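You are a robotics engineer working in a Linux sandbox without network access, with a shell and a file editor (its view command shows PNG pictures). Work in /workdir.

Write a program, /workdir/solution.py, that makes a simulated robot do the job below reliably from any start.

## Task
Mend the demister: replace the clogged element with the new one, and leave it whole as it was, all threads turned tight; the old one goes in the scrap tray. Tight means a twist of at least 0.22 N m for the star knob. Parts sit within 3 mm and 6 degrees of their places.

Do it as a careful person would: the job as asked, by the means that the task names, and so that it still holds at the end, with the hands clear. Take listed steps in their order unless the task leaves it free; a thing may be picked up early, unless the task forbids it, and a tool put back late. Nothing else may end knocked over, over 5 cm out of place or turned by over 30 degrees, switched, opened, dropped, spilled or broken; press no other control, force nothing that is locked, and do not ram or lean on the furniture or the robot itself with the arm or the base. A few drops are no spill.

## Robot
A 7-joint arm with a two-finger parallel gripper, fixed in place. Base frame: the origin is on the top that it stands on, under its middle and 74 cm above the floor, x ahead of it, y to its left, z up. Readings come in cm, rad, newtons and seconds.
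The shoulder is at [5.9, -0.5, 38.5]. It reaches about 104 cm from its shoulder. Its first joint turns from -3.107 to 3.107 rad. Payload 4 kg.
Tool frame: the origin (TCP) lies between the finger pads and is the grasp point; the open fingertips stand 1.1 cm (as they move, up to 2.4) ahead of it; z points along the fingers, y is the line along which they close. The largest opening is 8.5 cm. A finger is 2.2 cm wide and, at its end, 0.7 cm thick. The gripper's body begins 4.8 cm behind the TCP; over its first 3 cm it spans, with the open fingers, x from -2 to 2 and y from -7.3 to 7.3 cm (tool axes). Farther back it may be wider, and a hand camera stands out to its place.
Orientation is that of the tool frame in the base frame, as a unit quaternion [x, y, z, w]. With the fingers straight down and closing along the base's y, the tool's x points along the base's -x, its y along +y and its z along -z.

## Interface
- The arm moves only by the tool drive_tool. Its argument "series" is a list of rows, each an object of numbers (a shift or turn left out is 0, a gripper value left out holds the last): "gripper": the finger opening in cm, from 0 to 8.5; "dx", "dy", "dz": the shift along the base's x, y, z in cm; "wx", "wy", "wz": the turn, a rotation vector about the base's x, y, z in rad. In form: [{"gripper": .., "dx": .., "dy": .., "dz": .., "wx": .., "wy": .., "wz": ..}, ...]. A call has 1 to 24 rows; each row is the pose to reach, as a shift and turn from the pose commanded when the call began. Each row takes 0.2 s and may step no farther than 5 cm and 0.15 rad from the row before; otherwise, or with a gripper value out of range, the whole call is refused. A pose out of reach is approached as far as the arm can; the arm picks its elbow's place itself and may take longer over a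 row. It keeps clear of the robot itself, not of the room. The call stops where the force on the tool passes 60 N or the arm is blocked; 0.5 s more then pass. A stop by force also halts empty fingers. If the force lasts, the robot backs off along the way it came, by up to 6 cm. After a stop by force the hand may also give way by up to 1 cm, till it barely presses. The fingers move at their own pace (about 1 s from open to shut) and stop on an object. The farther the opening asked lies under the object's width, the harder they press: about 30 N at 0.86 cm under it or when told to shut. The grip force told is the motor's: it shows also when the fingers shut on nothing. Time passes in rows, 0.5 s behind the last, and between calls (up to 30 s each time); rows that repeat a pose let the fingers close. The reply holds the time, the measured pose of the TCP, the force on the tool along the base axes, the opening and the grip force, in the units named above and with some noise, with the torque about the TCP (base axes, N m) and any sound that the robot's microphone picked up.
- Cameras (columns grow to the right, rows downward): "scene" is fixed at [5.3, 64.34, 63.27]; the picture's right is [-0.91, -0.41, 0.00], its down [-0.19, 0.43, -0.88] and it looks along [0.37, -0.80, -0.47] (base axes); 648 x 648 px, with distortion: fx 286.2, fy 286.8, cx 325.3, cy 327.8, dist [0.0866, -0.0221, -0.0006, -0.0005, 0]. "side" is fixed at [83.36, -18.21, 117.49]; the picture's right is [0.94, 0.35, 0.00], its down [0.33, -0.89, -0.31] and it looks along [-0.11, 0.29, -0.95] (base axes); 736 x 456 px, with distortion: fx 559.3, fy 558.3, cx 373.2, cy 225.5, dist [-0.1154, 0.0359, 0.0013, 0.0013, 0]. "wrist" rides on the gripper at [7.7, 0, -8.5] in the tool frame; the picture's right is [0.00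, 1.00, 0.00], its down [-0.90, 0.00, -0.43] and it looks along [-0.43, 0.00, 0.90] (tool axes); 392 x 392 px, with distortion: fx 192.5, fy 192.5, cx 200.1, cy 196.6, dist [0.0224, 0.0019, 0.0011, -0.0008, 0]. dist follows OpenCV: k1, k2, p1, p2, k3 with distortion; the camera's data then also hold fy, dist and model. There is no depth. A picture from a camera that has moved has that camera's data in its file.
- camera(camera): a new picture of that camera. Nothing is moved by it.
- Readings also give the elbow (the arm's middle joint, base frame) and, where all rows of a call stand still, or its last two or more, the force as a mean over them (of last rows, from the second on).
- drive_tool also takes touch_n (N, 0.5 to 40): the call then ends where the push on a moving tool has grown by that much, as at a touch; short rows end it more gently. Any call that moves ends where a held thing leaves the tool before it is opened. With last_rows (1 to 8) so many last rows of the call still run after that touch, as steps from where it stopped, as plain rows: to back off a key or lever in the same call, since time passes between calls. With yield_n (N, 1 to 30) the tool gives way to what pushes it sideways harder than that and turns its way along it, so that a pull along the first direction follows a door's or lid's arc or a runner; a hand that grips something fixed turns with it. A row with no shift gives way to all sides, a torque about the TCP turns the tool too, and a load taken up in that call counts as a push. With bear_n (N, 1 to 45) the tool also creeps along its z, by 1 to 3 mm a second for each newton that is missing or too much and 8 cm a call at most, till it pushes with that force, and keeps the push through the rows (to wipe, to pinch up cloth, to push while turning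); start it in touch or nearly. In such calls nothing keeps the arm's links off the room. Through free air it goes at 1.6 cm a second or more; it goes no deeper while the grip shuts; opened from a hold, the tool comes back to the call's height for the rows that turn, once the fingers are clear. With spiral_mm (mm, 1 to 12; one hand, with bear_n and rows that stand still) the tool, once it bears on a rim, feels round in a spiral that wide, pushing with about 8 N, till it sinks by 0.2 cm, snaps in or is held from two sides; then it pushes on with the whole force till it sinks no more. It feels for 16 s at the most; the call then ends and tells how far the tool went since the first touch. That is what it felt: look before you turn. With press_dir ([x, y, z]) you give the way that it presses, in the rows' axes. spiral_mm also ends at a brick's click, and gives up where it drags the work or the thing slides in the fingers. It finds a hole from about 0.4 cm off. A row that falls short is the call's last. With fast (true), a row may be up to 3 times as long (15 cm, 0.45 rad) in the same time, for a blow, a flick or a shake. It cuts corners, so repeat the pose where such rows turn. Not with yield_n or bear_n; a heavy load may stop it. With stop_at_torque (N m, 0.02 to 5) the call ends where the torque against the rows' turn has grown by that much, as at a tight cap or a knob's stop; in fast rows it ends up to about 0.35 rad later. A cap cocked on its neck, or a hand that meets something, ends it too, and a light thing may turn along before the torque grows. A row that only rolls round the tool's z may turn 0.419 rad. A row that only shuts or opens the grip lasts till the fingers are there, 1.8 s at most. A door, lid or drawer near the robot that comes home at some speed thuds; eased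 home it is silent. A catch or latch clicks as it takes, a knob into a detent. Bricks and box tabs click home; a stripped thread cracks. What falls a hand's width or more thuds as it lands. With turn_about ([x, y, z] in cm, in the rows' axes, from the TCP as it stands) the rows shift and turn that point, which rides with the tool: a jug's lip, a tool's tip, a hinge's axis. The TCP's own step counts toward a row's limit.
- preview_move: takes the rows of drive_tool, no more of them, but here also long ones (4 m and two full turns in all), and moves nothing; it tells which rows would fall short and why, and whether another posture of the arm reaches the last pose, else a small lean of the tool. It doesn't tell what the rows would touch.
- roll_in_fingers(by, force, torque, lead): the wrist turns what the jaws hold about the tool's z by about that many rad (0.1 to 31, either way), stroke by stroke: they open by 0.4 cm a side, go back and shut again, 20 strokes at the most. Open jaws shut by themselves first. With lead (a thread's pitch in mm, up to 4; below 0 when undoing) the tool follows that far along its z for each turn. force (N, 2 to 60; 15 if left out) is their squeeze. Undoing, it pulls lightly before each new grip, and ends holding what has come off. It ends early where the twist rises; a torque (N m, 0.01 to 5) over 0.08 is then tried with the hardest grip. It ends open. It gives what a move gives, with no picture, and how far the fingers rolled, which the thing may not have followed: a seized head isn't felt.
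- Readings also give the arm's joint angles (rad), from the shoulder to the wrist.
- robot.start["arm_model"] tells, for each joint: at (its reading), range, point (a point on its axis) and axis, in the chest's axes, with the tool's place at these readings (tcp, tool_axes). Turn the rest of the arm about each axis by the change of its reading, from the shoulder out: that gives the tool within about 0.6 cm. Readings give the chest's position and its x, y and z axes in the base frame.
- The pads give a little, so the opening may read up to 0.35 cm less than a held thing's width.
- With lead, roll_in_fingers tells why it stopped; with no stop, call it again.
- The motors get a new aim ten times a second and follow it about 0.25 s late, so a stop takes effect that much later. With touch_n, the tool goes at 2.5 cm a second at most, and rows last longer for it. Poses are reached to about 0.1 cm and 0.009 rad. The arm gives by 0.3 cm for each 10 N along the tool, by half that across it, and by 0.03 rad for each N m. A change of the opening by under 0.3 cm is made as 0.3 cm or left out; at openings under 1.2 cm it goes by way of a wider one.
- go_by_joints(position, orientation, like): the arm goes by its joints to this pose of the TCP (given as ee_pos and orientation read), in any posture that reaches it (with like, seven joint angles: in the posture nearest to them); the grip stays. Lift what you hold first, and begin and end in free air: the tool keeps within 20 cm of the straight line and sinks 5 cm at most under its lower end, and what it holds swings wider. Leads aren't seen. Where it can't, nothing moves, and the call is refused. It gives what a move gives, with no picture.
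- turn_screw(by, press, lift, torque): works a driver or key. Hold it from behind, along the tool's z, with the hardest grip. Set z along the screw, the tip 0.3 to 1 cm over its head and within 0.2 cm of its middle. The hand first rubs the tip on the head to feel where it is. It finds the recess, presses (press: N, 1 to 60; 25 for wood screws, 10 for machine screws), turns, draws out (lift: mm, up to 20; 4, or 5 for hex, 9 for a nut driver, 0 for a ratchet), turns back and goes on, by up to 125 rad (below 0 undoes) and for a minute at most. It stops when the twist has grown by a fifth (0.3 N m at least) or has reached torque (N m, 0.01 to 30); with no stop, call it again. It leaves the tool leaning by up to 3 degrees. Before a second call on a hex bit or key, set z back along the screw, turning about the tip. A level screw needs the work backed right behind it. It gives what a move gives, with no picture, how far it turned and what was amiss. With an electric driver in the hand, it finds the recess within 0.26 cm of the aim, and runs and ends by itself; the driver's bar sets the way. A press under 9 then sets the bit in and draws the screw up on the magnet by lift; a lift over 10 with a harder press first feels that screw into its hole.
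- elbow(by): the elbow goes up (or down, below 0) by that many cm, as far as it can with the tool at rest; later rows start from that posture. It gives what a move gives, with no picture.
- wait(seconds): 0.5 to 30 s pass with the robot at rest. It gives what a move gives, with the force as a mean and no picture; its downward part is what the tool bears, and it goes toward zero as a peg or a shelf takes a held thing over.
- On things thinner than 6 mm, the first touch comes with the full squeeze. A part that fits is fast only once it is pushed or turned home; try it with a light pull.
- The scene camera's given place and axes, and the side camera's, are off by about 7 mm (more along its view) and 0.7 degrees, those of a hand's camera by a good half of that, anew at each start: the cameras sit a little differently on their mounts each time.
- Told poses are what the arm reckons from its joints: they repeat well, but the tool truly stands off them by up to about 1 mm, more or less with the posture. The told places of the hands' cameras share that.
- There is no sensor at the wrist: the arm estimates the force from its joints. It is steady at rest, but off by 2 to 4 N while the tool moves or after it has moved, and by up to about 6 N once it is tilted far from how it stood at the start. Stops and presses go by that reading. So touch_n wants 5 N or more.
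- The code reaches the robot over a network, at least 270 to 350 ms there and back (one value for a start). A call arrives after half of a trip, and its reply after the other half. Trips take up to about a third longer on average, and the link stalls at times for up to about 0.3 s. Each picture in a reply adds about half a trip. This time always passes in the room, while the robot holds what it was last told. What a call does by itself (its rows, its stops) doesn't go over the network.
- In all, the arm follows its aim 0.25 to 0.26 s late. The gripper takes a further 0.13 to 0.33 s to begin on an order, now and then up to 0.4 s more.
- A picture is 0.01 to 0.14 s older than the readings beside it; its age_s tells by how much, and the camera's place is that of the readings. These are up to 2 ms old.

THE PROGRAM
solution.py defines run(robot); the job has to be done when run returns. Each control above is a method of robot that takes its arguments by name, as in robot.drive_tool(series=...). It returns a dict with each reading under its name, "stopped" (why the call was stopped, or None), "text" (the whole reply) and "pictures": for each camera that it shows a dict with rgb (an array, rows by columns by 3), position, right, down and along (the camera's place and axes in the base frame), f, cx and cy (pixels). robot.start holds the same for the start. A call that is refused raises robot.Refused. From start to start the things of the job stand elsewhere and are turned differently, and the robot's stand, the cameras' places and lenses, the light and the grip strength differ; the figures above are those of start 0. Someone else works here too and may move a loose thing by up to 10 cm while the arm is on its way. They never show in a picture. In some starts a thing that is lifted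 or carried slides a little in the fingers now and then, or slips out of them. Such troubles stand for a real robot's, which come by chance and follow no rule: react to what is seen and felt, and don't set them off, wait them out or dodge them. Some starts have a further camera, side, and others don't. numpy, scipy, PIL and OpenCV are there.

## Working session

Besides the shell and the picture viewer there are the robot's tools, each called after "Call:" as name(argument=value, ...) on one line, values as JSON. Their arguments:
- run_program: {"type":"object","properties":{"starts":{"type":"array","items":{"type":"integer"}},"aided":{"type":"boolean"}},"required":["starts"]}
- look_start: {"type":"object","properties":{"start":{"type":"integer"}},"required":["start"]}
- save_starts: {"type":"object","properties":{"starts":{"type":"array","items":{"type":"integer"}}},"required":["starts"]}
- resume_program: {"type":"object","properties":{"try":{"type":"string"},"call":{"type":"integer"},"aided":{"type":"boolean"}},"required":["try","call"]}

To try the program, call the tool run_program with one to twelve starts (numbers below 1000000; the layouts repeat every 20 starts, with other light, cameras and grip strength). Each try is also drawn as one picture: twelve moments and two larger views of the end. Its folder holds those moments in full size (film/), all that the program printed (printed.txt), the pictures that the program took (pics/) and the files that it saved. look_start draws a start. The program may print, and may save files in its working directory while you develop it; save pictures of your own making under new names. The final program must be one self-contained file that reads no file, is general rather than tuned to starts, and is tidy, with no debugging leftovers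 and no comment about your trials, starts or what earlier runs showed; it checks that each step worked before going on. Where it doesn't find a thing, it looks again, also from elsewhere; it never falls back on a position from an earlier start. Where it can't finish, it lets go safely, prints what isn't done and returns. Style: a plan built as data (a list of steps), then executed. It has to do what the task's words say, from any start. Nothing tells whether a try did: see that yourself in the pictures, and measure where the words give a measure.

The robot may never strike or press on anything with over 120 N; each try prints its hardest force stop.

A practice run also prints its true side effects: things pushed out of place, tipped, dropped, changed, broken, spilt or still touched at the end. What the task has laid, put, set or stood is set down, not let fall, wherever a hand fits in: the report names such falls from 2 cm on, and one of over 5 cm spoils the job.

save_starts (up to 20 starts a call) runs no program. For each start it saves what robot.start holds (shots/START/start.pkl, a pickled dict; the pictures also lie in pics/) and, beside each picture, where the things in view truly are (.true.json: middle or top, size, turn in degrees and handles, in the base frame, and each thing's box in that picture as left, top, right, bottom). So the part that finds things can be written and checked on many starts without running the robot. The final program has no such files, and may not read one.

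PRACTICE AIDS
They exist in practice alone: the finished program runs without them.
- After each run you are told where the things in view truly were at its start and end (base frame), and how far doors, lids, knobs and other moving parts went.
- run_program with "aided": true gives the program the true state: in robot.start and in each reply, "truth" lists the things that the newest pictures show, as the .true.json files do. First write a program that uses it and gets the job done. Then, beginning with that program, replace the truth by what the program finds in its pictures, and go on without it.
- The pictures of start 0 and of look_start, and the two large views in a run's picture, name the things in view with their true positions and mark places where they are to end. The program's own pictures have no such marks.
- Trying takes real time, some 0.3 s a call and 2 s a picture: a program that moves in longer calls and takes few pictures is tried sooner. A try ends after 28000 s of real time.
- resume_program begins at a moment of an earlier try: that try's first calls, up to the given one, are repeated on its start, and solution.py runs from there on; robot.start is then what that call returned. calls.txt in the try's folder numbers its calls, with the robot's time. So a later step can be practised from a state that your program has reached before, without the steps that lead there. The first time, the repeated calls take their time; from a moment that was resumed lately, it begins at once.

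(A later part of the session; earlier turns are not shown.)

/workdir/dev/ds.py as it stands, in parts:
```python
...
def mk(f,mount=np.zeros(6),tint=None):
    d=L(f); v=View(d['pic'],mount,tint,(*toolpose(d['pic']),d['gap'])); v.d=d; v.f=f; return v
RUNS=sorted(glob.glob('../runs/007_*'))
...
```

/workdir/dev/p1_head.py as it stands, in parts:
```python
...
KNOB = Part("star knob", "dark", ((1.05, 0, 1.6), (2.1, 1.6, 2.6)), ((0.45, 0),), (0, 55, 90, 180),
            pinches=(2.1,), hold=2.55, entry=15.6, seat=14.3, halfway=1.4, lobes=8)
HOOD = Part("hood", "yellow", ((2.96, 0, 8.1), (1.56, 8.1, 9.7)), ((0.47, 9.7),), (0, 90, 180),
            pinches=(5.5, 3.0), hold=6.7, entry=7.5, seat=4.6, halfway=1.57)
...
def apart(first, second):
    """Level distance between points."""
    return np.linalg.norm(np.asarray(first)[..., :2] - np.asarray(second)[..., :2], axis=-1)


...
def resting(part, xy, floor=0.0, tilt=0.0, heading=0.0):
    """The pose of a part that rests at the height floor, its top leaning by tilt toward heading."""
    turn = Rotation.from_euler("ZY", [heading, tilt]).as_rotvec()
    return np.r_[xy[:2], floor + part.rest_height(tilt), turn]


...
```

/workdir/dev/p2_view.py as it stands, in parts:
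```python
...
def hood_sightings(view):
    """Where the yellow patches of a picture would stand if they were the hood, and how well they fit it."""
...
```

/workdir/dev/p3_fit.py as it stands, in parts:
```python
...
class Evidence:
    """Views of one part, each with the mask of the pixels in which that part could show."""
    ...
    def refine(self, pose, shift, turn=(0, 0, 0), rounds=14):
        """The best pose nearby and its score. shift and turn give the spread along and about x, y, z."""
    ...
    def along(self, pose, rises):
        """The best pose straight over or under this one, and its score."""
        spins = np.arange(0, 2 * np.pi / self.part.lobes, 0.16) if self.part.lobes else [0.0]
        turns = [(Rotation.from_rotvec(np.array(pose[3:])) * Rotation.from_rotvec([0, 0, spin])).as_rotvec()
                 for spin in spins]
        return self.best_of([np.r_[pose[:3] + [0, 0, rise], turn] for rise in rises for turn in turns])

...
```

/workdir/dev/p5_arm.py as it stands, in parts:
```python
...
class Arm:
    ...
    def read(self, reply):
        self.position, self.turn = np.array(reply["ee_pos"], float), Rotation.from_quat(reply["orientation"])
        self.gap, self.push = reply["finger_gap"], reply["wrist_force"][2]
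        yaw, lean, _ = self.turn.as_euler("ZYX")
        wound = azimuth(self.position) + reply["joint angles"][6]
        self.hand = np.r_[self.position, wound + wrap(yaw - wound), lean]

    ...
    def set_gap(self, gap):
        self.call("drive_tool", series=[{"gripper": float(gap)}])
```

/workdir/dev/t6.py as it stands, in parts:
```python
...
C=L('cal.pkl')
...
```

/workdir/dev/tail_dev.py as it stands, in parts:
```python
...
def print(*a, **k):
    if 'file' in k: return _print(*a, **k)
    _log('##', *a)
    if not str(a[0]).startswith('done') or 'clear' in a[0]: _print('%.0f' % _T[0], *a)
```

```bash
        if score < FAINT or apart(pose, known) > slack:
            self.world.forget(part)
            raise Mishap(f"the {part.name} is not where it was")
        self.world.note(part, pose)
        self.world.absorb(view)
        return pose

    def locate_tray(self):
        places = [self.world.tray[:2]] if self.world.tray is not None else []
        for xy in places + self.lookouts():
            for _ in range(2):
                views = self.look_at(xy, 26.0)
                if not self.world.find_tray(views):
                    break
                if apart(self.world.tray, xy) < 6:
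                    for view in views:
                        self.world.absorb(view)
                    return
                xy = self.world.tray[:2]
        raise Mishap("the scrap tray is nowhere to be seen")

    # ------------------------------------------------------------ taking and putting down

    def reach_for(self, part, grip):
        """Bring the open fingers round a part, making sure twice on the way that it is still there."""
        planned = self.world.poses[part]
        if abs(self.arm.gap - grip.opening) > 0.3:
            self.arm.set_gap(grip.opening)
        self.travel(grip.hand)
        hand = grip.hand + np.r_[(self.confirm(part) - planned)[:2], 0, 0, 0]
        self.arm.settle(np.r_[hand[:2], self.arm.hand[2], hand[3:]])
        for _ in range(3):
            if not self.arm.feel_down(hand[2]) or self.arm.hand[2] < hand[2] + 0.3:
                break
            self.arm.rise(0.4)
        else:
            self.world.forget(part)
            raise Mishap(f"the hand met something on its way down to the {part.name}")
        self.arm.settle(hand)
        if apart(self.confirm(part), planned + np.r_[hand[:2] - grip.hand[:2], 0, 0, 0, 0]) > 0.12:
            self.arm.settle(grip.hand + np.r_[(self.world.poses[part] - planned)[:2], 0, 0, 0])

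    def take(self, part, grip):
        self.reach_for(part, grip)
        pose, back = self.world.poses[part], self.arm.turn.inv()
        load = Load(part, grip, back.apply(pose[:3] - self.arm.position) * [1, 0, 1],
                    back * Rotation.from_rotvec(np.array(pose[3:])))
        self.world.forget(part)
        if part is KNOB and self.world.on_stud(part, pose):
            self.roll(-1, "come off", 1.0)
        else:
            self.arm.set_gap(0)
        if abs(self.arm.gap - grip.width) > 0.5:
            raise Mishap(f"the fingers did not close on the {part.name}")
        self.load = load

    def roll(self, way, sign_of_success, torque):
        """Turn the knob on its thread until the robot tells that it is through."""
        for _ in range(6):
            stopped = self.arm.call("roll_in_fingers", by=31.0 * way, lead=THREAD_PITCH_MM * way, force=20, torque=torque)
            if sign_of_success in stopped:
                return
            if stopped:
                break
        raise Mishap(f"the knob did not turn as it should ({stopped or 'no end to the thread'})")

    def check_load(self):
        """See how far the held part has slid in the fingers; returns the height of its foot."""
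        load = self.load
        evidence = Evidence(load.part, [self.look()])
        pose, _ = evidence.along(load.pose(self.arm.hand), np.arange(-3, 1, 0.1))
        pose, score = evidence.refine(pose, (0.04, 0.04, 0.15))
        if score < FAINT:
            raise Mishap(f"the {load.part.name} does not sit properly in the fingers")
        load.middle = self.arm.turn.inv().apply(pose[:3] - self.arm.position) * [1, 0, 1]
        return foot_of(load.part, pose)

    def best_hand(self, spots, costs, floor):
        """The best hand pose for bringing the load to one of these spots."""
        load, lean = self.load, self.load.grip.final_lean
        if not len(spots):
            raise Mishap(f"there is no room for the {load.part.name}")
        hands = np.array([load.hand_for(xy, floor, azimuth(xy) + twist, lean) for xy in spots for twist in TWISTS])
        twists = hands[:, 3] - azimuth(hands)
        costs = np.repeat(costs, len(TWISTS)) + np.maximum(strain(hands), strain(hands + [0, 0, 7, 0, 0])) \
            + crowding(hands, load.grip.opening, self.world.heights()) \
            + 0.3 * abs(twists - self.arm.hand[3] + azimuth(self.arm.hand))
        if tilt_of(load.pose(hands[0])) > 0.5:
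            costs += 3 * abs(np.cos(twists))       # a part that lies crosswise is easier to right
        if np.isinf(costs.min()):
            raise Mishap(f"the arm cannot put the {load.part.name} down where it belongs")
        return hands[costs.argmin()]

    def set_down(self, hand):
        """Lower the load from over a hand pose until it bears, and let it go."""
        load, contact = self.load, np.inf
        for _ in range(4):
            if not self.arm.feel_down(hand[2] - 1.0):
                raise Mishap(f"the {load.part.name} found nothing to stand on")
            if self.arm.hand[2] < hand[2] + 0.5 or abs(self.arm.hand[2] - contact) < 0.3:
                break
            contact = self.arm.hand[2]
            self.arm.rise(0.8)
        if self.arm.hand[2] > hand[2] + 3.0:
            self.world.doubtful |= apart(CELLS, hand) < 4
            raise Mishap(f"something is in the way of the {load.part.name}")
        pose = load.pose(np.r_[self.arm.hand[:2], hand[2:]])
        self.release()
        if load.grip.upright:
            self.world.note(load.part, resting(load.part, pose, foot_of(load.part, pose)))
            self.confirm(load.part)

    def release(self):
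        load, self.load = self.load, None
        self.world.forget(load.part, load.pose(self.arm.hand))
        self.arm.call("drive_tool", series=[{"dz": float(np.clip(0.03 * (self.arm.push - 5), 0, 0.5))}])
        self.arm.set_gap(load.grip.opening)
        self.arm.rise(8.0)

    def park(self):
        hand = self.best_hand(*parking_spots(self.world, self.arm.hand), 0.0)
        self.travel(hand)
        self.set_down(hand)

    def thread_on(self, depth):
        """Carry the load over the stud and lower it until it bears with its foot at about the height depth."""
        load, part, axis = self.load, self.load.part, self.world.axis
        yaw = self.best_hand([axis], [0.0], depth)[3]
        self.travel(load.hand_for(axis, STUD_TOP + 3.0, yaw, 0))
        self.check_load()
        self.arm.settle(load.hand_for(axis, foot_of(part, load.pose(self.arm.hand)), yaw, 0))
        over_entry = load.hand_for(axis, part.entry + 0.8, yaw, 0)
        if not self.arm.feel_down(over_entry[2]):
            self.arm.settle(over_entry)
        for attempt in range(5):
            self.arm.feel_down(max(load.hand_for(axis, depth - 0.6, yaw, 0)[2], STUD_TOP - 5.0))
            foot = self.check_load()
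            if foot < depth + 0.28:
                return
            if self.arm.push > 3 and attempt < 4:
                self.arm.call("drive_tool", series=[{}] * 2, bear_n=12, spiral_mm=3)
        raise Mishap(f"the {part.name} does not go home")

    def check_seat(self, part):
        views = self.look_at(self.world.axis, 23.0)
        seated = resting(part, self.world.axis, part.seat)
        evidence = Evidence(part, views)
        pose, score = evidence.refine(evidence.along(seated, np.arange(-0.4, 3, 0.1))[0], (0.05, 0.05, 0.1))
        if score < LIKELY or abs(pose[2] - seated[2]) > 0.28:
            self.world.forget(part, seated)
            raise Mishap(f"the {part.name} is not on its seat")
        self.world.note(part, seated)

    def free_hand(self):
        """After a mishap: put down what is still held, and draw back with open fingers."""
        for _ in range(3):
            if self.load and abs(self.arm.gap - self.load.grip.width) > 0.8:
                self.world.forget(self.load.part, self.arm.hand)
                self.load = None
                self.arm.call("wait", seconds=3)
            try:
                if self.load:
                    self.park()
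                self.arm.set_gap(max(self.arm.gap, 7.0))
                self.arm.rise(max(LOOKING_HEIGHT - self.arm.hand[2], 0.0))
                return
            except Mishap as mishap:
                print(f"  while freeing the hand: {mishap}")

    # ------------------------------------------------------------ the steps

    def hood_leads(self):
        """Views in which to look for the demister, from ever more places."""
        pictures = self.robot.start["pictures"]
        yield [View(picture) for camera, picture in pictures.items() if camera != "wrist"]
        for heading in azimuth(self.arm.hand), 0.0, 0.8, 1.5, -0.8, -1.5:
            views = self.look_round(SHOULDER[:2] + 45 * bearing(heading))
            yield views + [self.look(camera) for camera in pictures if camera != "wrist"]

    def find_demister(self):
        world, self.tint = self.world, None
        for leads in self.hood_leads():
            sightings = best_first(sighting for view in leads for sighting in hood_sightings(view))
            for guess in [xy for xy, share in sightings[:3] if share > 0.35]:
                views = self.look_round(guess)
                seen = [xy for view in views for xy, share in hood_sightings(view) if share > 0.25 and apart(xy, guess) < 10]
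                if len(seen) < 2:
                    continue
                pose, score = Evidence(HOOD, views).refine(resting(HOOD, np.median(seen, 0), HOOD.seat), (1, 1, 0))
                if score > LIKELY:
                    world.axis, self.survey = pose[:2], [(view.picture, view.hand) for view in views]
                    around = np.concatenate([ring(radius, 0, 40) for radius in (12, 16, 20)]) + [*world.axis, 0]
                    self.tint = np.median(np.concatenate([lookup(view.tones, view.project(around)) for view in views]), 0)[:2]
                    return self.map_bench()
        raise Mishap("the demister is nowhere to be seen")

    def map_bench(self):
        world = self.world
        views = [View(picture, self.mount, self.tint, hand) for picture, hand in self.survey]
        for part in (OLD, DISC, HOOD, KNOB):
            world.note(part, resting(part, world.axis, part.seat))
        world.find_plate(views)
        world.find_tray(views)
        for view in views:
            world.absorb(view)
        fits = [fit for fit in self.fits(NEW, views) if not world.on_stud(NEW, fit[0]) and fit[1] > FAINT]
        if fits:
            world.last_seen[NEW] = fits[0][0][:2]

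    def measure_axis(self):
        """Place the stud, and the hand camera on its mount, by the hood's vents as seen from all round."""
        world = self.world
        first = np.copysign(1, self.arm.hand[3] - azimuth(self.arm.hand))
        views = self.look_from(np.r_[world.axis, z, azimuth(world.axis) + first * twist, 0]
                               for twist, z in ((2.2, 25), (1.1, 20), (0, 25), (-1.1, 20), (-2.2, 25), (-2.2, 20), (0, 20)))
        found = calibrate(views, world.axis)
        if found is None:
            raise Mishap("the hood's vents do not show clearly")
        self.mount, world.axis = found
        self.map_bench()

    def set_aside(self, part):
        """Leave a part standing on the bench, where the hand can take it from straight above."""
        for _ in range(6):
            pose = self.locate(part)
            grip = plan_grip(self.world, part, pose)
            if grip.upright and apart(pose, self.world.axis) > 7 and not on_map(self.world.tray_cells(0), pose):
                return grip
            self.take(part, grip)
            self.park()
        raise Mishap(f"the {part.name} will not stand")

    def scrap(self, part):
        """Leave a part set down in the tray."""
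        for _ in range(3):
            pose = self.locate(part)
            if self.scrapped and on_map(self.world.tray_cells(1.5), pose) and foot_of(part, pose) < 1.0:
                return
            self.scrapped = False
            self.locate_tray()
            self.take(part, plan_grip(self.world, part, pose, righting=False))
            for _ in range(3):
                tray = self.world.tray
                hand = self.best_hand(*tray_spots(self.world), TRAY_FLOOR)
                self.travel(hand + [0, 0, TRAY_RIM + 3, 0, 0])
                if not self.world.find_tray([self.look()], hulls(part, self.load.pose(self.arm.hand), 1.0)):
                    self.world.tray = tray
                if apart(self.world.tray, tray) < 2.5:
                    self.world.tray = tray
                    break
            self.set_down(hand)
            self.scrapped = True
            self.locate_tray()
        raise Mishap(f"the {part.name} does not stay in the tray")

    def refit(self, part):
        pose = self.locate(part)
        self.take(part, plan_grip(self.world, part, pose) if self.world.on_stud(part, pose) else self.set_aside(part))
        self.thread_on(part.seat)
        self.release()
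        self.check_seat(part)

    def screw_on(self, part):
        pose = self.locate(part)
        if self.world.on_stud(part, pose):
            self.reach_for(part, plan_grip(self.world, part, pose))
        else:
            self.take(part, self.set_aside(part))
            self.thread_on(STUD_TOP - 0.55)
        self.load = None
        self.world.forget(part, self.world.axis)
        self.roll(1, "rose to the torque", TIGHTENING_TORQUE)
        self.arm.set_gap(8.5)
        self.arm.rise(6.0)
        self.check_seat(part)

    def stand_clear(self):
        self.travel(np.r_[self.arm.hand[:2], 32.0, self.arm.hand[3:]])


# ---------------------------------------------------------------- the plan

PLAN = [
    ("find the demister", Job.find_demister),
    ("measure where its stud stands", Job.measure_axis),
    ("find the new element", Job.locate, NEW),
    ("unscrew the star knob and set it aside", Job.set_aside, KNOB),
    ("lift off the hood", Job.set_aside, HOOD),
    ("lift off the baffle disc", Job.set_aside, DISC),
    ("put the clogged element in the scrap tray", Job.scrap, OLD),
    ("fit the new element", Job.refit, NEW),
    ("refit the baffle disc", Job.refit, DISC),
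    ("refit the hood", Job.refit, HOOD),
    ("screw the star knob on tight", Job.screw_on, KNOB),
    ("take the hand clear", Job.stand_clear),
]
ATTEMPTS = 7


def run(robot):
    job = Job(robot)
    for index, (title, action, *parts) in enumerate(PLAN):
        for _ in range(ATTEMPTS):
            try:
                action(job, *parts)
                print(f"done: {title}")
                break
            except Mishap as mishap:
                print(f"{title}: {mishap}")
                job.free_hand()
        else:
            print("NOT DONE: " + "; ".join(step[0] for step in PLAN[index:]))
            return
E
cat > tail_dev.py <<'E'


# ===== development tracing (not part of the final program) =====
import time as _time
np.set_printoptions(precision=2, suppress=True, linewidth=200)
_LOG = open('trace.txt', 'w')
_T = [0.0, 0]
def _log(*a): print('%6.1f' % _T[0], *a, file=_LOG, flush=True)
def _fmt(x):
    if isinstance(x, Part): return x.name
    if isinstance(x, Grip): return 'Grip(%s tw%.2f w%.1f fl%.2f %s)' % (x.hand, x.hand[3]-azimuth(x.hand), x.width, x.final_lean, x.upright)
    if isinstance(x, (float, np.floating)): return '%.2f' % x
    if isinstance(x, (World, Job, View, Evidence)): return ''
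    if isinstance(x, np.ndarray) and x.shape == (6,): return '%s t%.0f' % (x[:3], np.degrees(tilt_of(x)))
    if isinstance(x, (list, tuple)): return '(' + ' '.join(_fmt(y) for y in x[:3]) + ')'
    if isinstance(x, np.ndarray) and x.size > 8: return '[..]'
    return str(x)
def _trace(f):
    def g(*a, **k):
        t = _time.process_time()
        try: r = f(*a, **k)
        except Mishap as m: _log('!!', f.__name__, *map(_fmt, a), '->', m); raise
        _log('  ', f.__name__, *map(_fmt, a), '->', _fmt(r), '[%.1fs]' % (_time.process_time() - t)); return r
    return g
for _n in 'fits locate confirm locate_tray take check_load best_hand set_down thread_on check_seat'.split(): setattr(Job, _n, _trace(getattr(Job, _n)))
plan_grip = _trace(plan_grip); calibrate = _trace(calibrate); fit_rectangle = _trace(fit_rectangle)
_refine = Evidence.refine
def _r(self, *a, **k):
    r = _refine(self, *a, **k)
    import sys
    if sys._getframe(1).f_code.co_name in ('<genexpr>', 'check_load', 'check_seat', 'find_demister'): _log('     fit', _fmt(r))
    return r
Evidence.refine = _r
_call = Arm.call
def _c(self, control, **k):
    try: return _call(self, control, **k)
    finally:
        o = self.last; _T[0] = o['t']
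        _log('        ', control[:5], len(k.get('series', [])), {a: b for a, b in k.items() if a != 'series'} or '', self.hand, 'q', np.array(o['joint angles'])[[2, 4, 5, 6]], 'F', o['wrist_force'], 'Tz', o['wrist_torque'][2], 'gap', self.gap, (o.get('stopped') or '')[:70], [l for l in o.get('text', '').split('\n') if 'heard' in l or 'spiral' in l or 'felt' in l] or '')
Arm.call = _c
_read = Arm.read
def _rd(self, reply): self.last = reply; _read(self, reply)
Arm.read = _rd
_look = Job.look
def _lk(self, camera='wrist'):
    import pickle
    v = _look(self, camera); _T[1] += 1; _log('         look', _T[1])
    pickle.dump({'pic': v.picture, 'hand': v.hand, 'mount': self.mount, 'tint': self.tint, 'world': {k: ({p.name: x for p, x in w.items()} if isinstance(w, dict) else w) for k, w in vars(self.world).items()}}, open('v%03d.pkl' % _T[1], 'wb'))
    return v
Job.look = _lk
_print = print
def print(*a, **k):
    if 'file' in k: return _print(*a, **k)
    _log('##', *a)
    if not str(a[0]).startswith('done') or 'clear' in a[0]: _print('%.0f' % _T[0], *a)
E
cat > build.sh <<'E'
#!/bin/bash
cd /workdir/dev; cat p1_head.py p2_view.py p3_fit.py p4_world.py p5_arm.py p6_job.py "$@" > ../solution.py; python3 -m pyflakes ../solution.py 2>/dev/null; python3 -m py_compile ../solution.py; wc -l ../solution.py
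E
chmod +x build.sh; ./build.sh tail_dev.py
```

```text
1405 ../solution.py
```

Call:
run_program(starts=[0])

```text
start 0: the program ran to its end; ended at 3085 s after 1519 calls; force stops 0; side effects: none; picture: runs/008_start0/film.png
truly, at the start (base frame, cm): element middle [85.9, 12.0, 3.0], turned 29.0 degrees; filter hood middle [60.0, 19.0, 9.5], turned 0.0 degrees; star knob middle [60.0, 19.0, 15.7], turned 0.0 degrees; scrap tray top [29.0, 21.0, 0.4], turned 0.0 degrees
truly, at the end (base frame, cm): element middle [85.9, 12.0, 3.0], turned 29.0 degrees; filter hood middle [60.0, 19.0, 9.5], turned 0.0 degrees; star knob middle [60.0, 19.0, 15.7], turned 0.0 degrees; scrap tray top [29.0, 21.0, 0.4], turned 0.0 degrees
reeing the hand: the robot refused a move: 8.52 is not a number from 0 to 8.5
441   while freeing the hand: the robot refused a move: 8.52 is not a number from 0 to 8.5
882 find the demister: the demister is nowhere to be seen
882   while freeing the hand: the robot refused a move: 8.52 is not a number from 0 to 8.5
882   while freeing the hand: the robot refused a move: 8.52 is not a number from 0 to 8.5
882   while freeing the hand: the robot refused a move: 8.52 is not a number from 0 to 8.5
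1322 find the demister: the demister is nowhere to be seen
1322   while freeing the hand: the robot refused a move: 8.52 is not a number from 0 to 8.5
1322   while freeing the hand: the robot refused a move: 8.52 is not a number from 0 to 8.5
1322   while freeing the hand: the robot refused a move: 8.52 is not a number from 0 to 8.5
1762 find the demister: the demister is nowhere to be seen
1762   while freeing the hand: the robot refused a move: 8.52 is not a number from 0 to 8.5
1762   while freeing the hand: the robot refused a move: 8.52 is not a number from 0 to 8.5
1762   while freeing the hand: the robot refused a move: 8.52 is not a number from 0 to 8.5
2203 find the demister: the demister is nowhere to be seen
2203   while freeing the hand: the robot refused a move: 8.52 is not a number from 0 to 8.5
2203   while freeing the hand: the robot refused a move: 8.52 is not a number from 0 to 8.5
2203   while freeing the hand: the robot refused a move: 8.52 is not a number from 0 to 8.5
2643 find the demister: the demister is nowhere to be seen
2643   while freeing the hand: the robot refused a move: 8.52 is not a number from 0 to 8.5
2643   while freeing the hand: the robot refused a move: 8.52 is not a number from 0 to 8.5
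2643   while freeing the hand: the robot refused a move: 8.52 is not a number from 0 to 8.5
3083 find the demister: the demister is nowhere to be seen
3083   while freeing the hand: the robot refused a move: 8.52 is not a number from 0 to 8.5
3083   while freeing the hand: the robot refused a move: 8.52 is not a number from 0 to 8.5
3083   while freeing the hand: the robot refused a move: 8.52 is not a number from 0 to 8.5
3083 NOT DONE: find the demister; measure where its stud stands; find the new element; unscrew the star knob and set it aside; lift off the hood; lift off the baffle disc; put the clogged element in the scrap tray; fit the new element; refit the baffle disc; refit the hood; screw the star knob on tight; take the hand clear
```

```bash
cd /workdir/dev; wc -l p?_*.py tail_dev.py; head -40 ../runs/008_start0/trace.txt | cut -c1-220; du -sh ../runs/008_start0; df -h /workdir | tail -1
```

```text
  212 p1_head.py
  179 p2_view.py
  163 p3_fit.py
  254 p4_world.py
   77 p5_arm.py
  465 p6_job.py
   55 tail_dev.py
 1405 total
   3.8          drive 15  [60.15 19.04 41.98 -1.86 -0.01] q [ 0.14 -0.08  1.62 -2.15] F [-0.1, -0.3, 0.4] Tz 0.04 gap 8.52  
   3.8          look 1
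   8.4          drive 16  [60.18 19.02 42.03 -0.41  0.  ] q [-0.18  0.11  1.63 -0.81] F [-0.8, -0.2, -0.5] Tz -0.07 gap 8.52  
   8.4          look 2
  13.0          drive 16  [60.1  19.   41.98  1.09  0.  ] q [-0.46  0.29  1.64  0.59] F [-0.3, 0.2, 1.2] Tz -0.06 gap 8.52  
  13.0          look 3
  17.6          drive 16  [60.19 18.99 41.99  2.54 -0.  ] q [-0.77  0.5   1.68  1.94] F [0.0, -1.3, 0.0] Tz 0.07 gap 8.52  
  17.6          look 4
  17.6      fit ([59.91 19.06  9.45] t0 0.35)
  19.8          drive 3  [60.89 18.54 41.99  2.53 -0.  ] q [-0.76  0.51  1.7   1.95] F [-0.7, -0.7, 0.4] Tz -0.08 gap 8.52  
  19.8          look 5
  24.4          drive 16  [60.92 18.52 42.01  1.07  0.  ] q [-0.46  0.29  1.66  0.59] F [-1.3, -1.1, -0.5] Tz 0.01 gap 8.52  
  24.4          look 6
  29.1          drive 16  [60.91 18.49 41.99 -0.43  0.  ] q [-0.17  0.11  1.64 -0.81] F [0.0, -0.9, -0.4] Tz -0.07 gap 8.52  
  29.1          look 7
  33.7          drive 16  [60.93 18.53 42.02 -1.87  0.  ] q [ 0.14 -0.08  1.62 -2.15] F [0.9, 0.0, 0.3] Tz 0.06 gap 8.52  
  33.7          look 8
  33.7      fit ([59.92 19.13  9.45] t0 0.35)
  36.7          drive 6  [48.6  14.35 42.01 -1.87 -0.  ] q [ 0.1  -0.03  1.41 -2.16] F [0.4, -0.3, 0.6] Tz 0.02 gap 8.52  
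  36.7          look 9
  41.3          drive 16  [48.71 14.43 42.   -0.43  0.  ] q [-0.15  0.05  1.41 -0.8 ] F [-1.1, -1.0, -1.3] Tz -0.06 gap 8.52  
  41.3          look 10
  45.9          drive 16  [48.55 14.35 42.01  1.08 -0.  ] q [-0.48  0.17  1.41  0.59] F [-1.7, 0.8, -0.1] Tz 0.01 gap 8.52  
  45.9          look 11
  50.6          drive 16  [48.67 14.35 41.97  2.53 -0.  ] q [-0.79  0.31  1.45  1.93] F [-0.1, -0.1, 0.0] Tz -0.03 gap 8.52  
  50.6          look 12
  50.6          look 13
  50.6          look 14
  54.4          drive 6  [60.09 19.08 42.02  2.54  0.  ] q [-0.69  0.46  1.67  1.96] F [-0.6, -0.7, -1.5] Tz -0.11 gap 8.52  
  54.4          look 15
  59.0          drive 16  [60.1  19.09 42.    1.09  0.  ] q [-0.39  0.25  1.63  0.61] F [0.2, -0.6, 0.2] Tz -0.03 gap 8.52  
  59.0          look 16
  63.6          drive 16  [60.08 19.05 42.   -0.41 -0.  ] q [-0.1   0.06  1.61 -0.78] F [0.6, 0.6, 0.4] Tz -0.08 gap 8.52  
  63.6          look 17
  68.2          drive 16  [60.07 19.12 42.01 -1.86  0.  ] q [ 0.21 -0.13  1.62 -2.13] F [-1.1, -0.9, 0.0] Tz -0.09 gap 8.52  
  68.2          look 18
  68.2      fit ([59.9  19.09  9.45] t0 0.34)
  70.6          drive 3  [59.45 18.76 42.   -1.86  0.  ] q [ 0.21 -0.13  1.6  -2.12] F [-0.1, 0.5, 0.9] Tz -0.07 gap 8.52  
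  70.6          look 19
  75.2          drive 16  [59.4  18.8  41.93 -0.42 -0.  ] q [-0.12  0.07  1.6  -0.8 ] F [-0.8, -0.1, 1.6] Tz 0.04 gap 8.52  
652M	../runs/008_start0
/dev/vda        252G  2.8G   79G   4% /
```

```bash
cd /workdir/dev; rm -rf ../runs/008_start0; sed -i "s#^if os.path.exists('p3_fit.py').*#exec(open('p3_fit.py').read()+open('p4_world.py').read()+open('p5_arm.py').read()+open('p6_job.py').read())#" ds.py; cat > t13.py <<'E'
from t6 import *
np.set_printoptions(precision=2,suppress=True,linewidth=200)
for run in RUNS:
    k,tint,mount,ax=C[run]
    vs=[mk(f) for f in sorted(glob.glob(run+'/d*_survey.pkl'))]
    S=[(xy,q) for v in vs for xy,q in hood_sightings(v)]
    seen=[xy for xy,q in S if q>.25 and apart(xy,k)<10]
    def test(xy):
        p,s=Evidence(HOOD,vs).refine(resting(HOOD,xy,HOOD.seat),(1,1,0))
        E=Evidence(KNOB,vs); p2,s2=E.refine(E.along(resting(KNOB,p,KNOB.seat),[0])[0],(.3,.3,0))
        return p,s,p2,s2
    p,s,p2,s2=test(np.median(seen,0))
    print(run[17:],len(seen),p[:2]-k,'%.2f'%s,p2[:2]-k,'%.2f'%s2,'| false',' '.join('%.2f/%.2f'%test(xy)[1::2] for xy,q in S if apart(xy,k)>10 and q>.2))
E
OMP_NUM_THREADS=1 python3 t13.py
```

```text
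1 4 [-0.05 -0.19] 0.49 [-0.03 -0.04] 0.78 | false 0.27/0.10 0.27/0.10
10 2 [ 0.52 -0.1 ] 0.28 [-0.14 -0.03] 0.54 | false 0.17/-0.01
11 3 [-0.03  0.61] 0.37 [0.31 0.33] 0.39 | false 
12 4 [-0.02 -0.18] 0.44 [ 0.01 -0.06] 0.55 | false 0.18/0.02
14 2 [-0.3   0.26] 0.36 [-0.44  0.21] 0.44 | false 0.20/0.12
15 4 [-0.01  0.08] 0.45 [0.   0.03] 0.69 | false 0.17/0.05
17 4 [-0.3   0.19] 0.44 [-0.28  0.38] 0.42 | false 0.22/0.13
19 3 [0.39 0.05] 0.43 [0.13 0.03] 0.63 | false 0.22/0.09
2 4 [0.41 0.16] 0.23 [0.05 0.12] 0.37 | false 0.15/0.03 0.12/0.04
4 3 [-0.01  0.15] 0.32 [-0.04 -0.  ] 0.56 | false 0.23/-0.01
8 3 [-0.04  0.06] 0.33 [0.04 0.11] 0.59 | false 
9 4 [-0.38  0.83] 0.21 [-0.04  0.14] 0.44 | false 0.23/0.07 0.24/0.11 0.23/0.07 0.23/0.07 0.24/0.11 0.23/0.07 0.07/-0.01
```

```bash
cd /workdir/dev; python3 - <<'E'
s=open('p6_job.py').read()
a=s.index("                seen = [xy for view in views for xy, share in hood_sightings(view) if share > 0.25")
b=s.index("                    around = np.concatenate(")
s=s[:a]+'''                seen = [xy for view in views for xy, share in hood_sightings(view) if share > 0.18 and apart(xy, guess) < 10]
                hood, hood_score = Evidence(HOOD, views).refine(
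                    resting(HOOD, np.median(seen or [guess], 0), HOOD.seat), (1, 1, 0))
                knob, knob_score = Evidence(KNOB, views).refine(resting(KNOB, hood, KNOB.seat), (0.5, 0.5, 0))
                if hood_score + knob_score > 0.47:
                    world.axis, self.survey = knob[:2], [(view.picture, view.hand) for view in views]
'''+s[b:]
s=s.replace("self.arm.set_gap(max(self.arm.gap, 7.0))","self.arm.set_gap(np.clip(self.arm.gap, 7.0, 8.5))")
open('p6_job.py','w').write(s)
E
echo "ATTEMPTS = 4" >> tail_dev.py; ./build.sh tail_dev.py
```

```text
1406 ../solution.py
```

Call:
run_program(starts=[0])

```text
start 0: the program ran to its end; ended at 956 s after 292 calls; force stops 0; side effects: none; picture: runs/009_start0/film.png
truly, at the start (base frame, cm): element middle [85.9, 12.0, 3.0], turned 29.0 degrees; filter hood middle [60.0, 19.0, 9.5], turned 0.0 degrees; star knob middle [60.0, 19.0, 15.7], turned 0.0 degrees; scrap tray top [29.0, 21.0, 0.4], turned 0.0 degrees
truly, at the end (base frame, cm): element middle [60.0, 19.0, 7.6], turned 2.0 degrees; filter hood middle [60.0, 19.0, 9.5], turned 51.0 degrees; star knob middle [60.0, 19.0, 15.7], turned -157.0 degrees; clogged element middle [29.0, 21.0, 3.4], turned 23.0 degrees; scrap tray top [29.0, 21.0, 0.4], turned 0.0 degrees; scrap tray middle [29.0, 21.0, 2.0], turned 0.0 degrees; leaflet middle [89.2, 45.5, 13.3], turned 16.0 degrees
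321 lift off the hood: it slipped out of the fingers
654 refit the hood: the hood does not go home
956 done: take the hand clear
```

View /workdir/runs/009_start0/film.png

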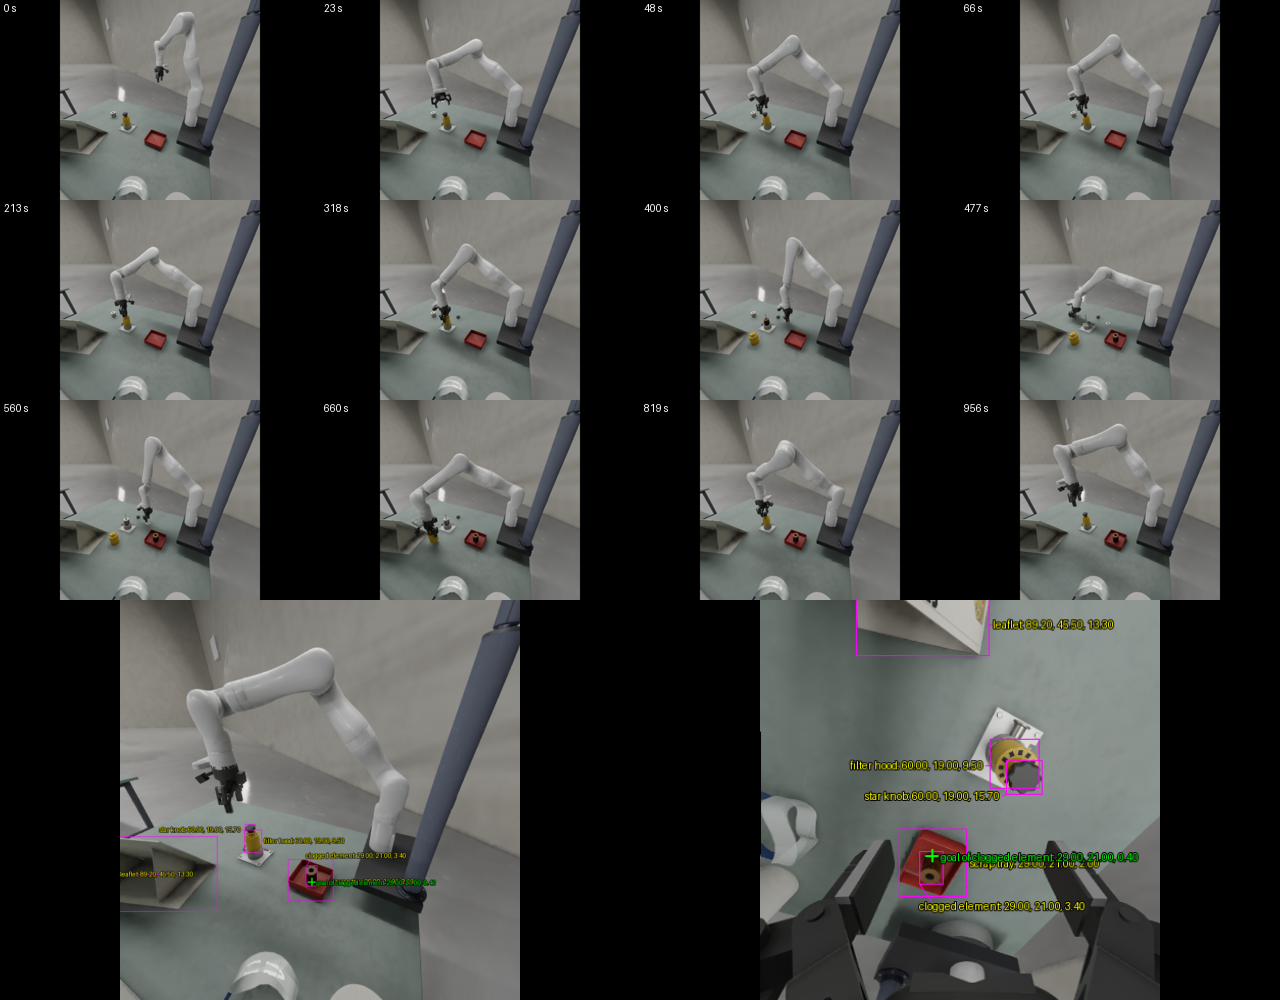

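```bash
cd /workdir/dev; cat > tr.sh <<'E'
#!/bin/bash
# tr.sh run from to [all]
f=$(ls -d /workdir/runs/*$1 | tail -1)/trace.txt
awk -v a=$2 -v b=$3 '$1>=a && $1<=b' $f | { if [ -z "$4" ]; then grep -v -e '  drive' -e ' look ' -e ' fit (' -e ' fit_rect'; else cat; fi; } | sed 's/  */ /g' | cut -c1-230
E
chmod +x tr.sh; ./tr.sh 009_start0 0 1000
```

```text
 17.6 fits new element ( ) -> (([86.7 11.86 3.26] t0 0.79) ([64.21 21.09 2.88] t90 0.59) ([64.25 21.08 2.91] t90 0.59)) [1.7s]
 17.6 ## done: find the demister
 48.1 calibrate ( ) [60.22 19.02] -> ([-0.23 0.05 0.91] t1 [60.02 19.03]) [0.3s]
 48.1 fits new element ( ) -> (([86.11 11.97 2.93] t0 1.02) ([64.21 21.02 2.62] t90 0.72) ([64.23 21.02 2.6 ] t90 0.71)) [1.8s]
 48.1 ## done: measure where its stud stands
 57.6 fits new element ( ) [86.11 11.97] -> (([86.05 11.95 3.12] t0 1.02) ([86.05 11.96 3.12] t0 1.02) ([63.7 52.16 2.33] t90 0.55)) [0.9s]
 57.6 ## done: find the new element
 57.6 locate star knob -> [60.02 19.03 15.6 ] t0 [0.0s]
 57.6 plan_grip star knob [60.02 19.03 15.6 ] t0 -> Grip([60.02 19.03 16.85 0.34 0. ] tw0.00 w4.2 fl0.00 True) [0.0s]
 63.8 confirm star knob -> [60.05 19.04 15.6 ] t0 [0.1s]
 75.0 confirm star knob -> [60.02 19.07 15.6 ] t0 [0.1s]
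 140.8 roll_ 0 {'by': -31.0, 'lead': -1.25, 'force': 20, 'torque': 1.0} [60.05 19.05 17.05 3.66 0. ] q [-0.86 0.79 1.15 2.8 ] F [-0.3, -1.4, 0.3] Tz 0.01 gap 6.12 
 213.4 roll_ 0 {'by': -31.0, 'lead': -1.25, 'force': 20, 'torque': 1.0} [60.06 19.07 17.35 3.67 0. ] q [-0.82 0.76 1.14 2.82] F [-0.5, -0.4, -0.5] Tz -0.03 gap 6.12 
 283.3 roll_ 0 {'by': -31.0, 'lead': -1.25, 'force': 20, 'torque': 1.0} [59.99 18.98 18.18 3.67 -0. ] q [-0.82 0.74 1.15 2.84] F [-0.3, 0.0, -1.7] Tz -0.02 gap 4.17 it has come off its thread and is still held 
 283.3 take star knob Grip([60.02 19.03 16.85 0.34 0. ] tw0.00 w4.2 fl0.00 True) -> None [0.3s]
 283.3 best_hand [..] [ 3.35 3.37 4.46 19.52 19.62] 0.00 -> [59.99 2.99 2.55 0.66 0. ] [0.0s]
 300.4 confirm star knob -> [60.03 3.13 1.3 ] t0 [0.1s]
 300.4 set_down [59.99 2.99 2.55 0.66 0. ] -> None [0.1s]
 300.4 locate star knob -> [60.03 3.13 1.3 ] t0 [0.0s]
 300.4 plan_grip star knob [60.03 3.13 1.3 ] t0 -> Grip([60.03 3.13 2.55 0.06 0. ] tw0.00 w4.2 fl0.00 True) [0.2s]
 300.4 ## done: unscrew the star knob and set it aside
 300.4 locate hood -> [60.02 19.03 9.45] t0 [0.0s]
 300.4 plan_grip hood [60.02 19.03 9.45] t0 -> Grip([60.02 19.03 11.3 0.34 0. ] tw0.00 w5.9 fl0.00 True) [0.0s]
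 305.9 confirm hood -> [60.03 19.03 9.45] t0 [0.1s]
 315.7 confirm hood -> [60.04 19.07 9.45] t0 [0.1s]
 318.5 take hood Grip([60.02 19.03 11.3 0.34 0. ] tw0.00 w5.9 fl0.00 True) -> None [0.3s]
 318.5 best_hand [..] [..] 0.00 -> [58. 34.99 6.73 1.49 0. ] [0.0s]
 320.8 ## lift off the hood: it slipped out of the fingers
 324.6 wait 0 {'seconds': 3} [60.02 18.99 20.91 0.34 0. ] q [-0.1 0.07 1.04 -0.04] F [-0.3, 0.2, -0.3] Tz -0.06 gap 0.0 
 333.9 fits hood ( ) [60.03 18.99] -> (([60.08 19.08 9.46] t1 0.94) ([59.59 19.04 3.8 ] t90 0.27) ([60.1 19.38 5.32] t0 0.25)) [1.3s]
 333.9 locate hood -> [60.08 19.08 9.46] t1 [1.4s]
 333.9 plan_grip hood [60.08 19.08 9.46] t1 -> Grip([60.06 19.09 11.31 0.34 0. ] tw0.00 w5.9 fl0.00 True) [0.0s]
 337.8 confirm hood -> [60.12 19.11 9.46] t1 [0.1s]
 352.7 confirm hood -> [59.96 19.08 9.46] t1 [0.1s]
 360.3 take hood Grip([60.06 19.09 11.31 0.34 0. ] tw0.00 w5.9 fl0.00 True) -> None [0.3s]
 360.3 best_hand [..] [..] 0.00 -> [58. 34.98 6.74 1.49 0. ] [0.0s]
 375.7 confirm hood -> [58.01 35.07 4.85] t0 [0.1s]
 375.7 set_down [58. 34.98 6.74 1.49 0. ] -> None [0.1s]
 375.7 locate hood -> [58.01 35.07 4.85] t0 [0.0s]
 375.7 plan_grip hood [58.01 35.07 4.85] t0 -> Grip([58.01 35.07 6.7 1.49 0. ] tw0.90 w5.9 fl0.00 True) [0.4s]
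 375.7 ## done: lift off the hood
 375.7 locate baffle disc -> [60.02 19.03 11.4 ] t0 [0.0s]
 375.7 plan_grip baffle disc [60.02 19.03 11.4 ] t0 -> Grip([60.02 19.03 13.45 0.34 0. ] tw0.00 w2.1 fl0.00 True) [0.0s]
 382.1 confirm baffle disc -> [59.98 18.98 11.4 ] t0 [0.1s]
 392.0 confirm baffle disc -> [60.05 18.99 11.4 ] t0 [0.1s]
 394.6 take baffle disc Grip([60.02 19.03 13.45 0.34 0. ] tw0.00 w2.1 fl0.00 True) -> None [0.2s]
 394.6 best_hand [..] [..] 0.00 -> [45.92 5.99 2.8 0.15 0. ] [0.0s]
 407.9 confirm baffle disc -> [45.93 5.97 0.8 ] t0 [0.1s]
 407.9 set_down [45.92 5.99 2.8 0.15 0. ] -> None [0.1s]
 407.9 locate baffle disc -> [45.93 5.97 0.8 ] t0 [0.0s]
 407.9 plan_grip baffle disc [45.93 5.97 0.8 ] t0 -> Grip([45.93 5.97 2.85 0.15 0. ] tw0.00 w2.1 fl0.00 True) [0.2s]
 407.9 ## done: lift off the baffle disc
 407.9 locate clogged element -> [60.02 19.03 7.6 ] t0 [0.0s]
 414.2 locate_tray -> None [0.1s]
 414.2 plan_grip clogged element [60.02 19.03 7.6 ] t0 -> Grip([60.02 19.03 11.05 0.64 0. ] tw0.30 w4.6 fl0.00 True) [0.0s]
 420.1 confirm clogged element -> [60.03 19.02 7.6 ] t0 [0.1s]
 432.1 confirm clogged element -> [60.02 19.04 7.6 ] t0 [0.1s]
 435.1 take clogged element Grip([60.02 19.03 11.05 0.64 0. ] tw0.30 w4.6 fl0.00 True) -> None [0.2s]
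 435.1 best_hand [..] [..] 0.40 -> [28.99 20.98 6.92 1.04 0. ] [0.1s]
 454.4 confirm clogged element -> [29.04 20.97 3.4 ] t0 [0.1s]
 454.4 set_down [28.99 20.98 6.92 1.04 0. ] -> None [0.1s]
 460.5 locate_tray -> None [0.1s]
 460.5 locate clogged element -> [29.04 20.97 3.4 ] t0 [0.0s]
 460.5 ## done: put the clogged element in the scrap tray
 460.5 locate new element -> [86.05 11.95 3.12] t0 [0.0s]
 460.5 locate new element -> [86.05 11.95 3.12] t0 [0.0s]
 460.5 plan_grip new element [86.05 11.95 3.12] t0 -> Grip([86.1 11.96 4.04 0.15 -0.52] tw0.00 w4.6 fl-0.52 False) [0.2s]
 467.0 confirm new element -> [86.01 12.01 3.12] t0 [0.1s]
 479.6 confirm new element -> [86.02 12.03 3.12] t0 [0.1s]
 482.6 take new element Grip([86.1 11.96 4.04 0.15 -0.52] tw0.00 w4.6 fl-0.52 False) -> None [0.2s]
 482.6 best_hand [..] [..] 0.00 -> [69.04 -6.03 3.98 -0.69 -0.52] [0.0s]
 496.7 set_down [69.04 -6.03 3.98 -0.69 -0.52] -> None [0.0s]
 504.8 fits new element ( ) [68.97 -5.99] -> (([69.84 -6.69 3.07] t0 1.07) ([69.84 -6.69 3.06] t0 1.07) ([65. 16.86 2.83] t90 0.46)) [0.9s]
 504.8 locate new element -> [69.84 -6.69 3.07] t0 [0.9s]
 504.8 plan_grip new element [69.84 -6.69 3.07] t0 -> Grip([69.84 -6.69 6.52 -0.1 0. ] tw0.00 w4.6 fl0.00 True) [0.4s]
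 510.6 confirm new element -> [69.85 -6.62 3.07] t0 [0.1s]
 521.8 confirm new element -> [69.86 -6.62 3.07] t0 [0.1s]
 524.8 take new element Grip([69.84 -6.69 6.52 -0.1 0. ] tw0.00 w4.6 fl0.00 True) -> None [0.2s]
 524.8 best_hand ([60.02 19.03]) (0.00) 4.60 -> [60. 19.02 11.1 0.34 0. ] [0.0s]
 530.2 check_load -> 18.48 [0.1s]
 542.0 check_load -> 4.57 [0.1s]
 542.0 thread_on 4.60 -> None [0.2s]
 551.8 check_seat new element -> None [0.1s]
 551.8 ## done: fit the new element
 551.8 locate baffle disc -> [45.93 5.97 0.8 ] t0 [0.0s]
 551.8 locate baffle disc -> [45.93 5.97 0.8 ] t0 [0.0s]
 551.8 plan_grip baffle disc [45.93 5.97 0.8 ] t0 -> Grip([45.93 5.97 2.85 0.15 0. ] tw0.00 w2.1 fl0.00 True) [0.2s]
 557.4 confirm baffle disc -> [45.91 6.03 0.8 ] t0 [0.1s]
 566.8 confirm baffle disc -> [45.91 6.03 0.8 ] t0 [0.1s]
 569.4 take baffle disc Grip([45.93 5.97 2.85 0.15 0. ] tw0.00 w2.1 fl0.00 True) -> None [0.3s]
 569.4 best_hand ([60.02 19.03]) (0.00) 10.60 -> [60.02 19.03 13.47 0.34 0. ] [0.0s]
 574.3 check_load -> 18.54 [0.1s]
 587.9 check_load -> 10.59 [0.1s]
 587.9 thread_on 10.60 -> None [0.2s]
 597.9 check_seat baffle disc -> None [0.1s]
 597.9 ## done: refit the baffle disc
 597.9 locate hood -> [58.01 35.07 4.85] t0 [0.0s]
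 597.9 locate hood -> [58.01 35.07 4.85] t0 [0.0s]
 597.9 plan_grip hood [58.01 35.07 4.85] t0 -> Grip([58.01 35.07 6.7 1.49 0. ] tw0.90 w5.9 fl0.00 True) [0.4s]
 605.2 confirm hood -> [58.01 35.09 4.85] t0 [0.1s]
 619.4 confirm hood -> [57.95 35.02 4.85] t0 [0.1s]
 622.4 take hood Grip([58.01 35.07 6.7 1.49 0. ] tw0.90 w5.9 fl0.00 True) -> None [0.3s]
 622.4 best_hand ([60.02 19.03]) (0.00) 4.60 -> [60.14 19.12 11.32 0.64 0. ] [0.0s]
 627.0 check_load -> 18.53 [0.1s]
 646.0 check_load -> 7.66 [0.1s]
 648.1 check_load -> 7.64 [0.1s]
 650.1 check_load -> 7.64 [0.1s]
 652.1 check_load -> 7.60 [0.1s]
 654.1 check_load -> 7.61 [0.1s]
 654.1 !! thread_on 4.60 -> the hood does not go home
 654.1 ## refit the hood: the hood does not go home
 654.1 best_hand [..] [..] 0.00 -> [58.02 35.2 6.78 1.49 0. ] [0.0s]
 668.2 confirm hood -> [58.06 35.15 4.85] t0 [0.1s]
 668.2 set_down [58.02 35.2 6.78 1.49 0. ] -> None [0.2s]
 672.0 locate hood -> [58.06 35.15 4.85] t0 [0.0s]
 672.0 locate hood -> [58.06 35.15 4.85] t0 [0.0s]
 672.0 plan_grip hood [58.06 35.15 4.85] t0 -> Grip([58.06 35.15 6.7 1.49 0. ] tw0.90 w5.9 fl0.00 True) [0.4s]
 674.3 confirm hood -> [58.05 35.16 4.85] t0 [0.2s]
 684.0 confirm hood -> [57.99 35.11 4.85] t0 [0.1s]
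 687.0 take hood Grip([58.06 35.15 6.7 1.49 0. ] tw0.90 w5.9 fl0.00 True) -> None [0.3s]
 687.0 best_hand ([60.02 19.03]) (0.00) 4.60 -> [60.03 19.05 11.32 1.24 0. ] [0.0s]
 691.4 check_load -> 18.50 [0.1s]
 708.5 check_load -> 5.78 [0.1s]
 711.4 check_load -> 4.58 [0.1s]
 711.4 thread_on 4.60 -> None [0.3s]
 722.3 check_seat hood -> None [0.2s]
 722.3 ## done: refit the hood
 722.3 locate star knob -> [60.03 3.13 1.3 ] t0 [0.0s]
 722.3 locate star knob -> [60.03 3.13 1.3 ] t0 [0.0s]
 722.3 plan_grip star knob [60.03 3.13 1.3 ] t0 -> Grip([60.03 3.13 2.55 0.06 0. ] tw0.00 w4.2 fl0.00 True) [0.2s]
 727.4 confirm star knob -> [60.02 3.06 1.3 ] t0 [0.1s]
 738.7 confirm star knob -> [60.02 3.08 1.3 ] t0 [0.1s]
 741.7 take star knob Grip([60.03 3.13 2.55 0.06 0. ] tw0.00 w4.2 fl0.00 True) -> None [0.3s]
 741.7 best_hand ([60.02 19.03]) (0.00) 15.05 -> [59.97 19.01 17.55 0.34 0. ] [0.0s]
 747.2 check_load -> 18.61 [0.1s]
 752.5 check_load -> 15.02 [0.1s]
 752.5 thread_on 15.05 -> None [0.2s]
 819.1 roll_ 0 {'by': 31.0, 'lead': 1.25, 'force': 20, 'torque': 0.4} [60.03 19.05 17.43 -2.99 -0.01] q [ 0.75 -0.65 1.11 -2.88] F [-0.3, -0.6, 0.1] Tz 0.0 gap 6.09 
 882.4 roll_ 0 {'by': 31.0, 'lead': 1.25, 'force': 20, 'torque': 0.4} [60.04 19.02 17.23 -3. -0.01] q [ 0.74 -0.65 1.1 -2.88] F [-1.1, -1.6, -0.8] Tz 0.01 gap 6.09 
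 941.0 roll_ 0 {'by': 31.0, 'lead': 1.25, 'force': 20, 'torque': 0.4} [60.04 19.05 17.15 -1.98 -0.01] q [ 0.49 -0.44 1.04 -2. ] F [-0.5, 1.1, 0.2] Tz -0.03 gap 6.12 the twist at the wrist rose to the torque asked for 
 953.0 check_seat star knob -> None [0.2s]
 953.0 ## done: screw the star knob on tight
 955.5 ## done: take the hand clear
```

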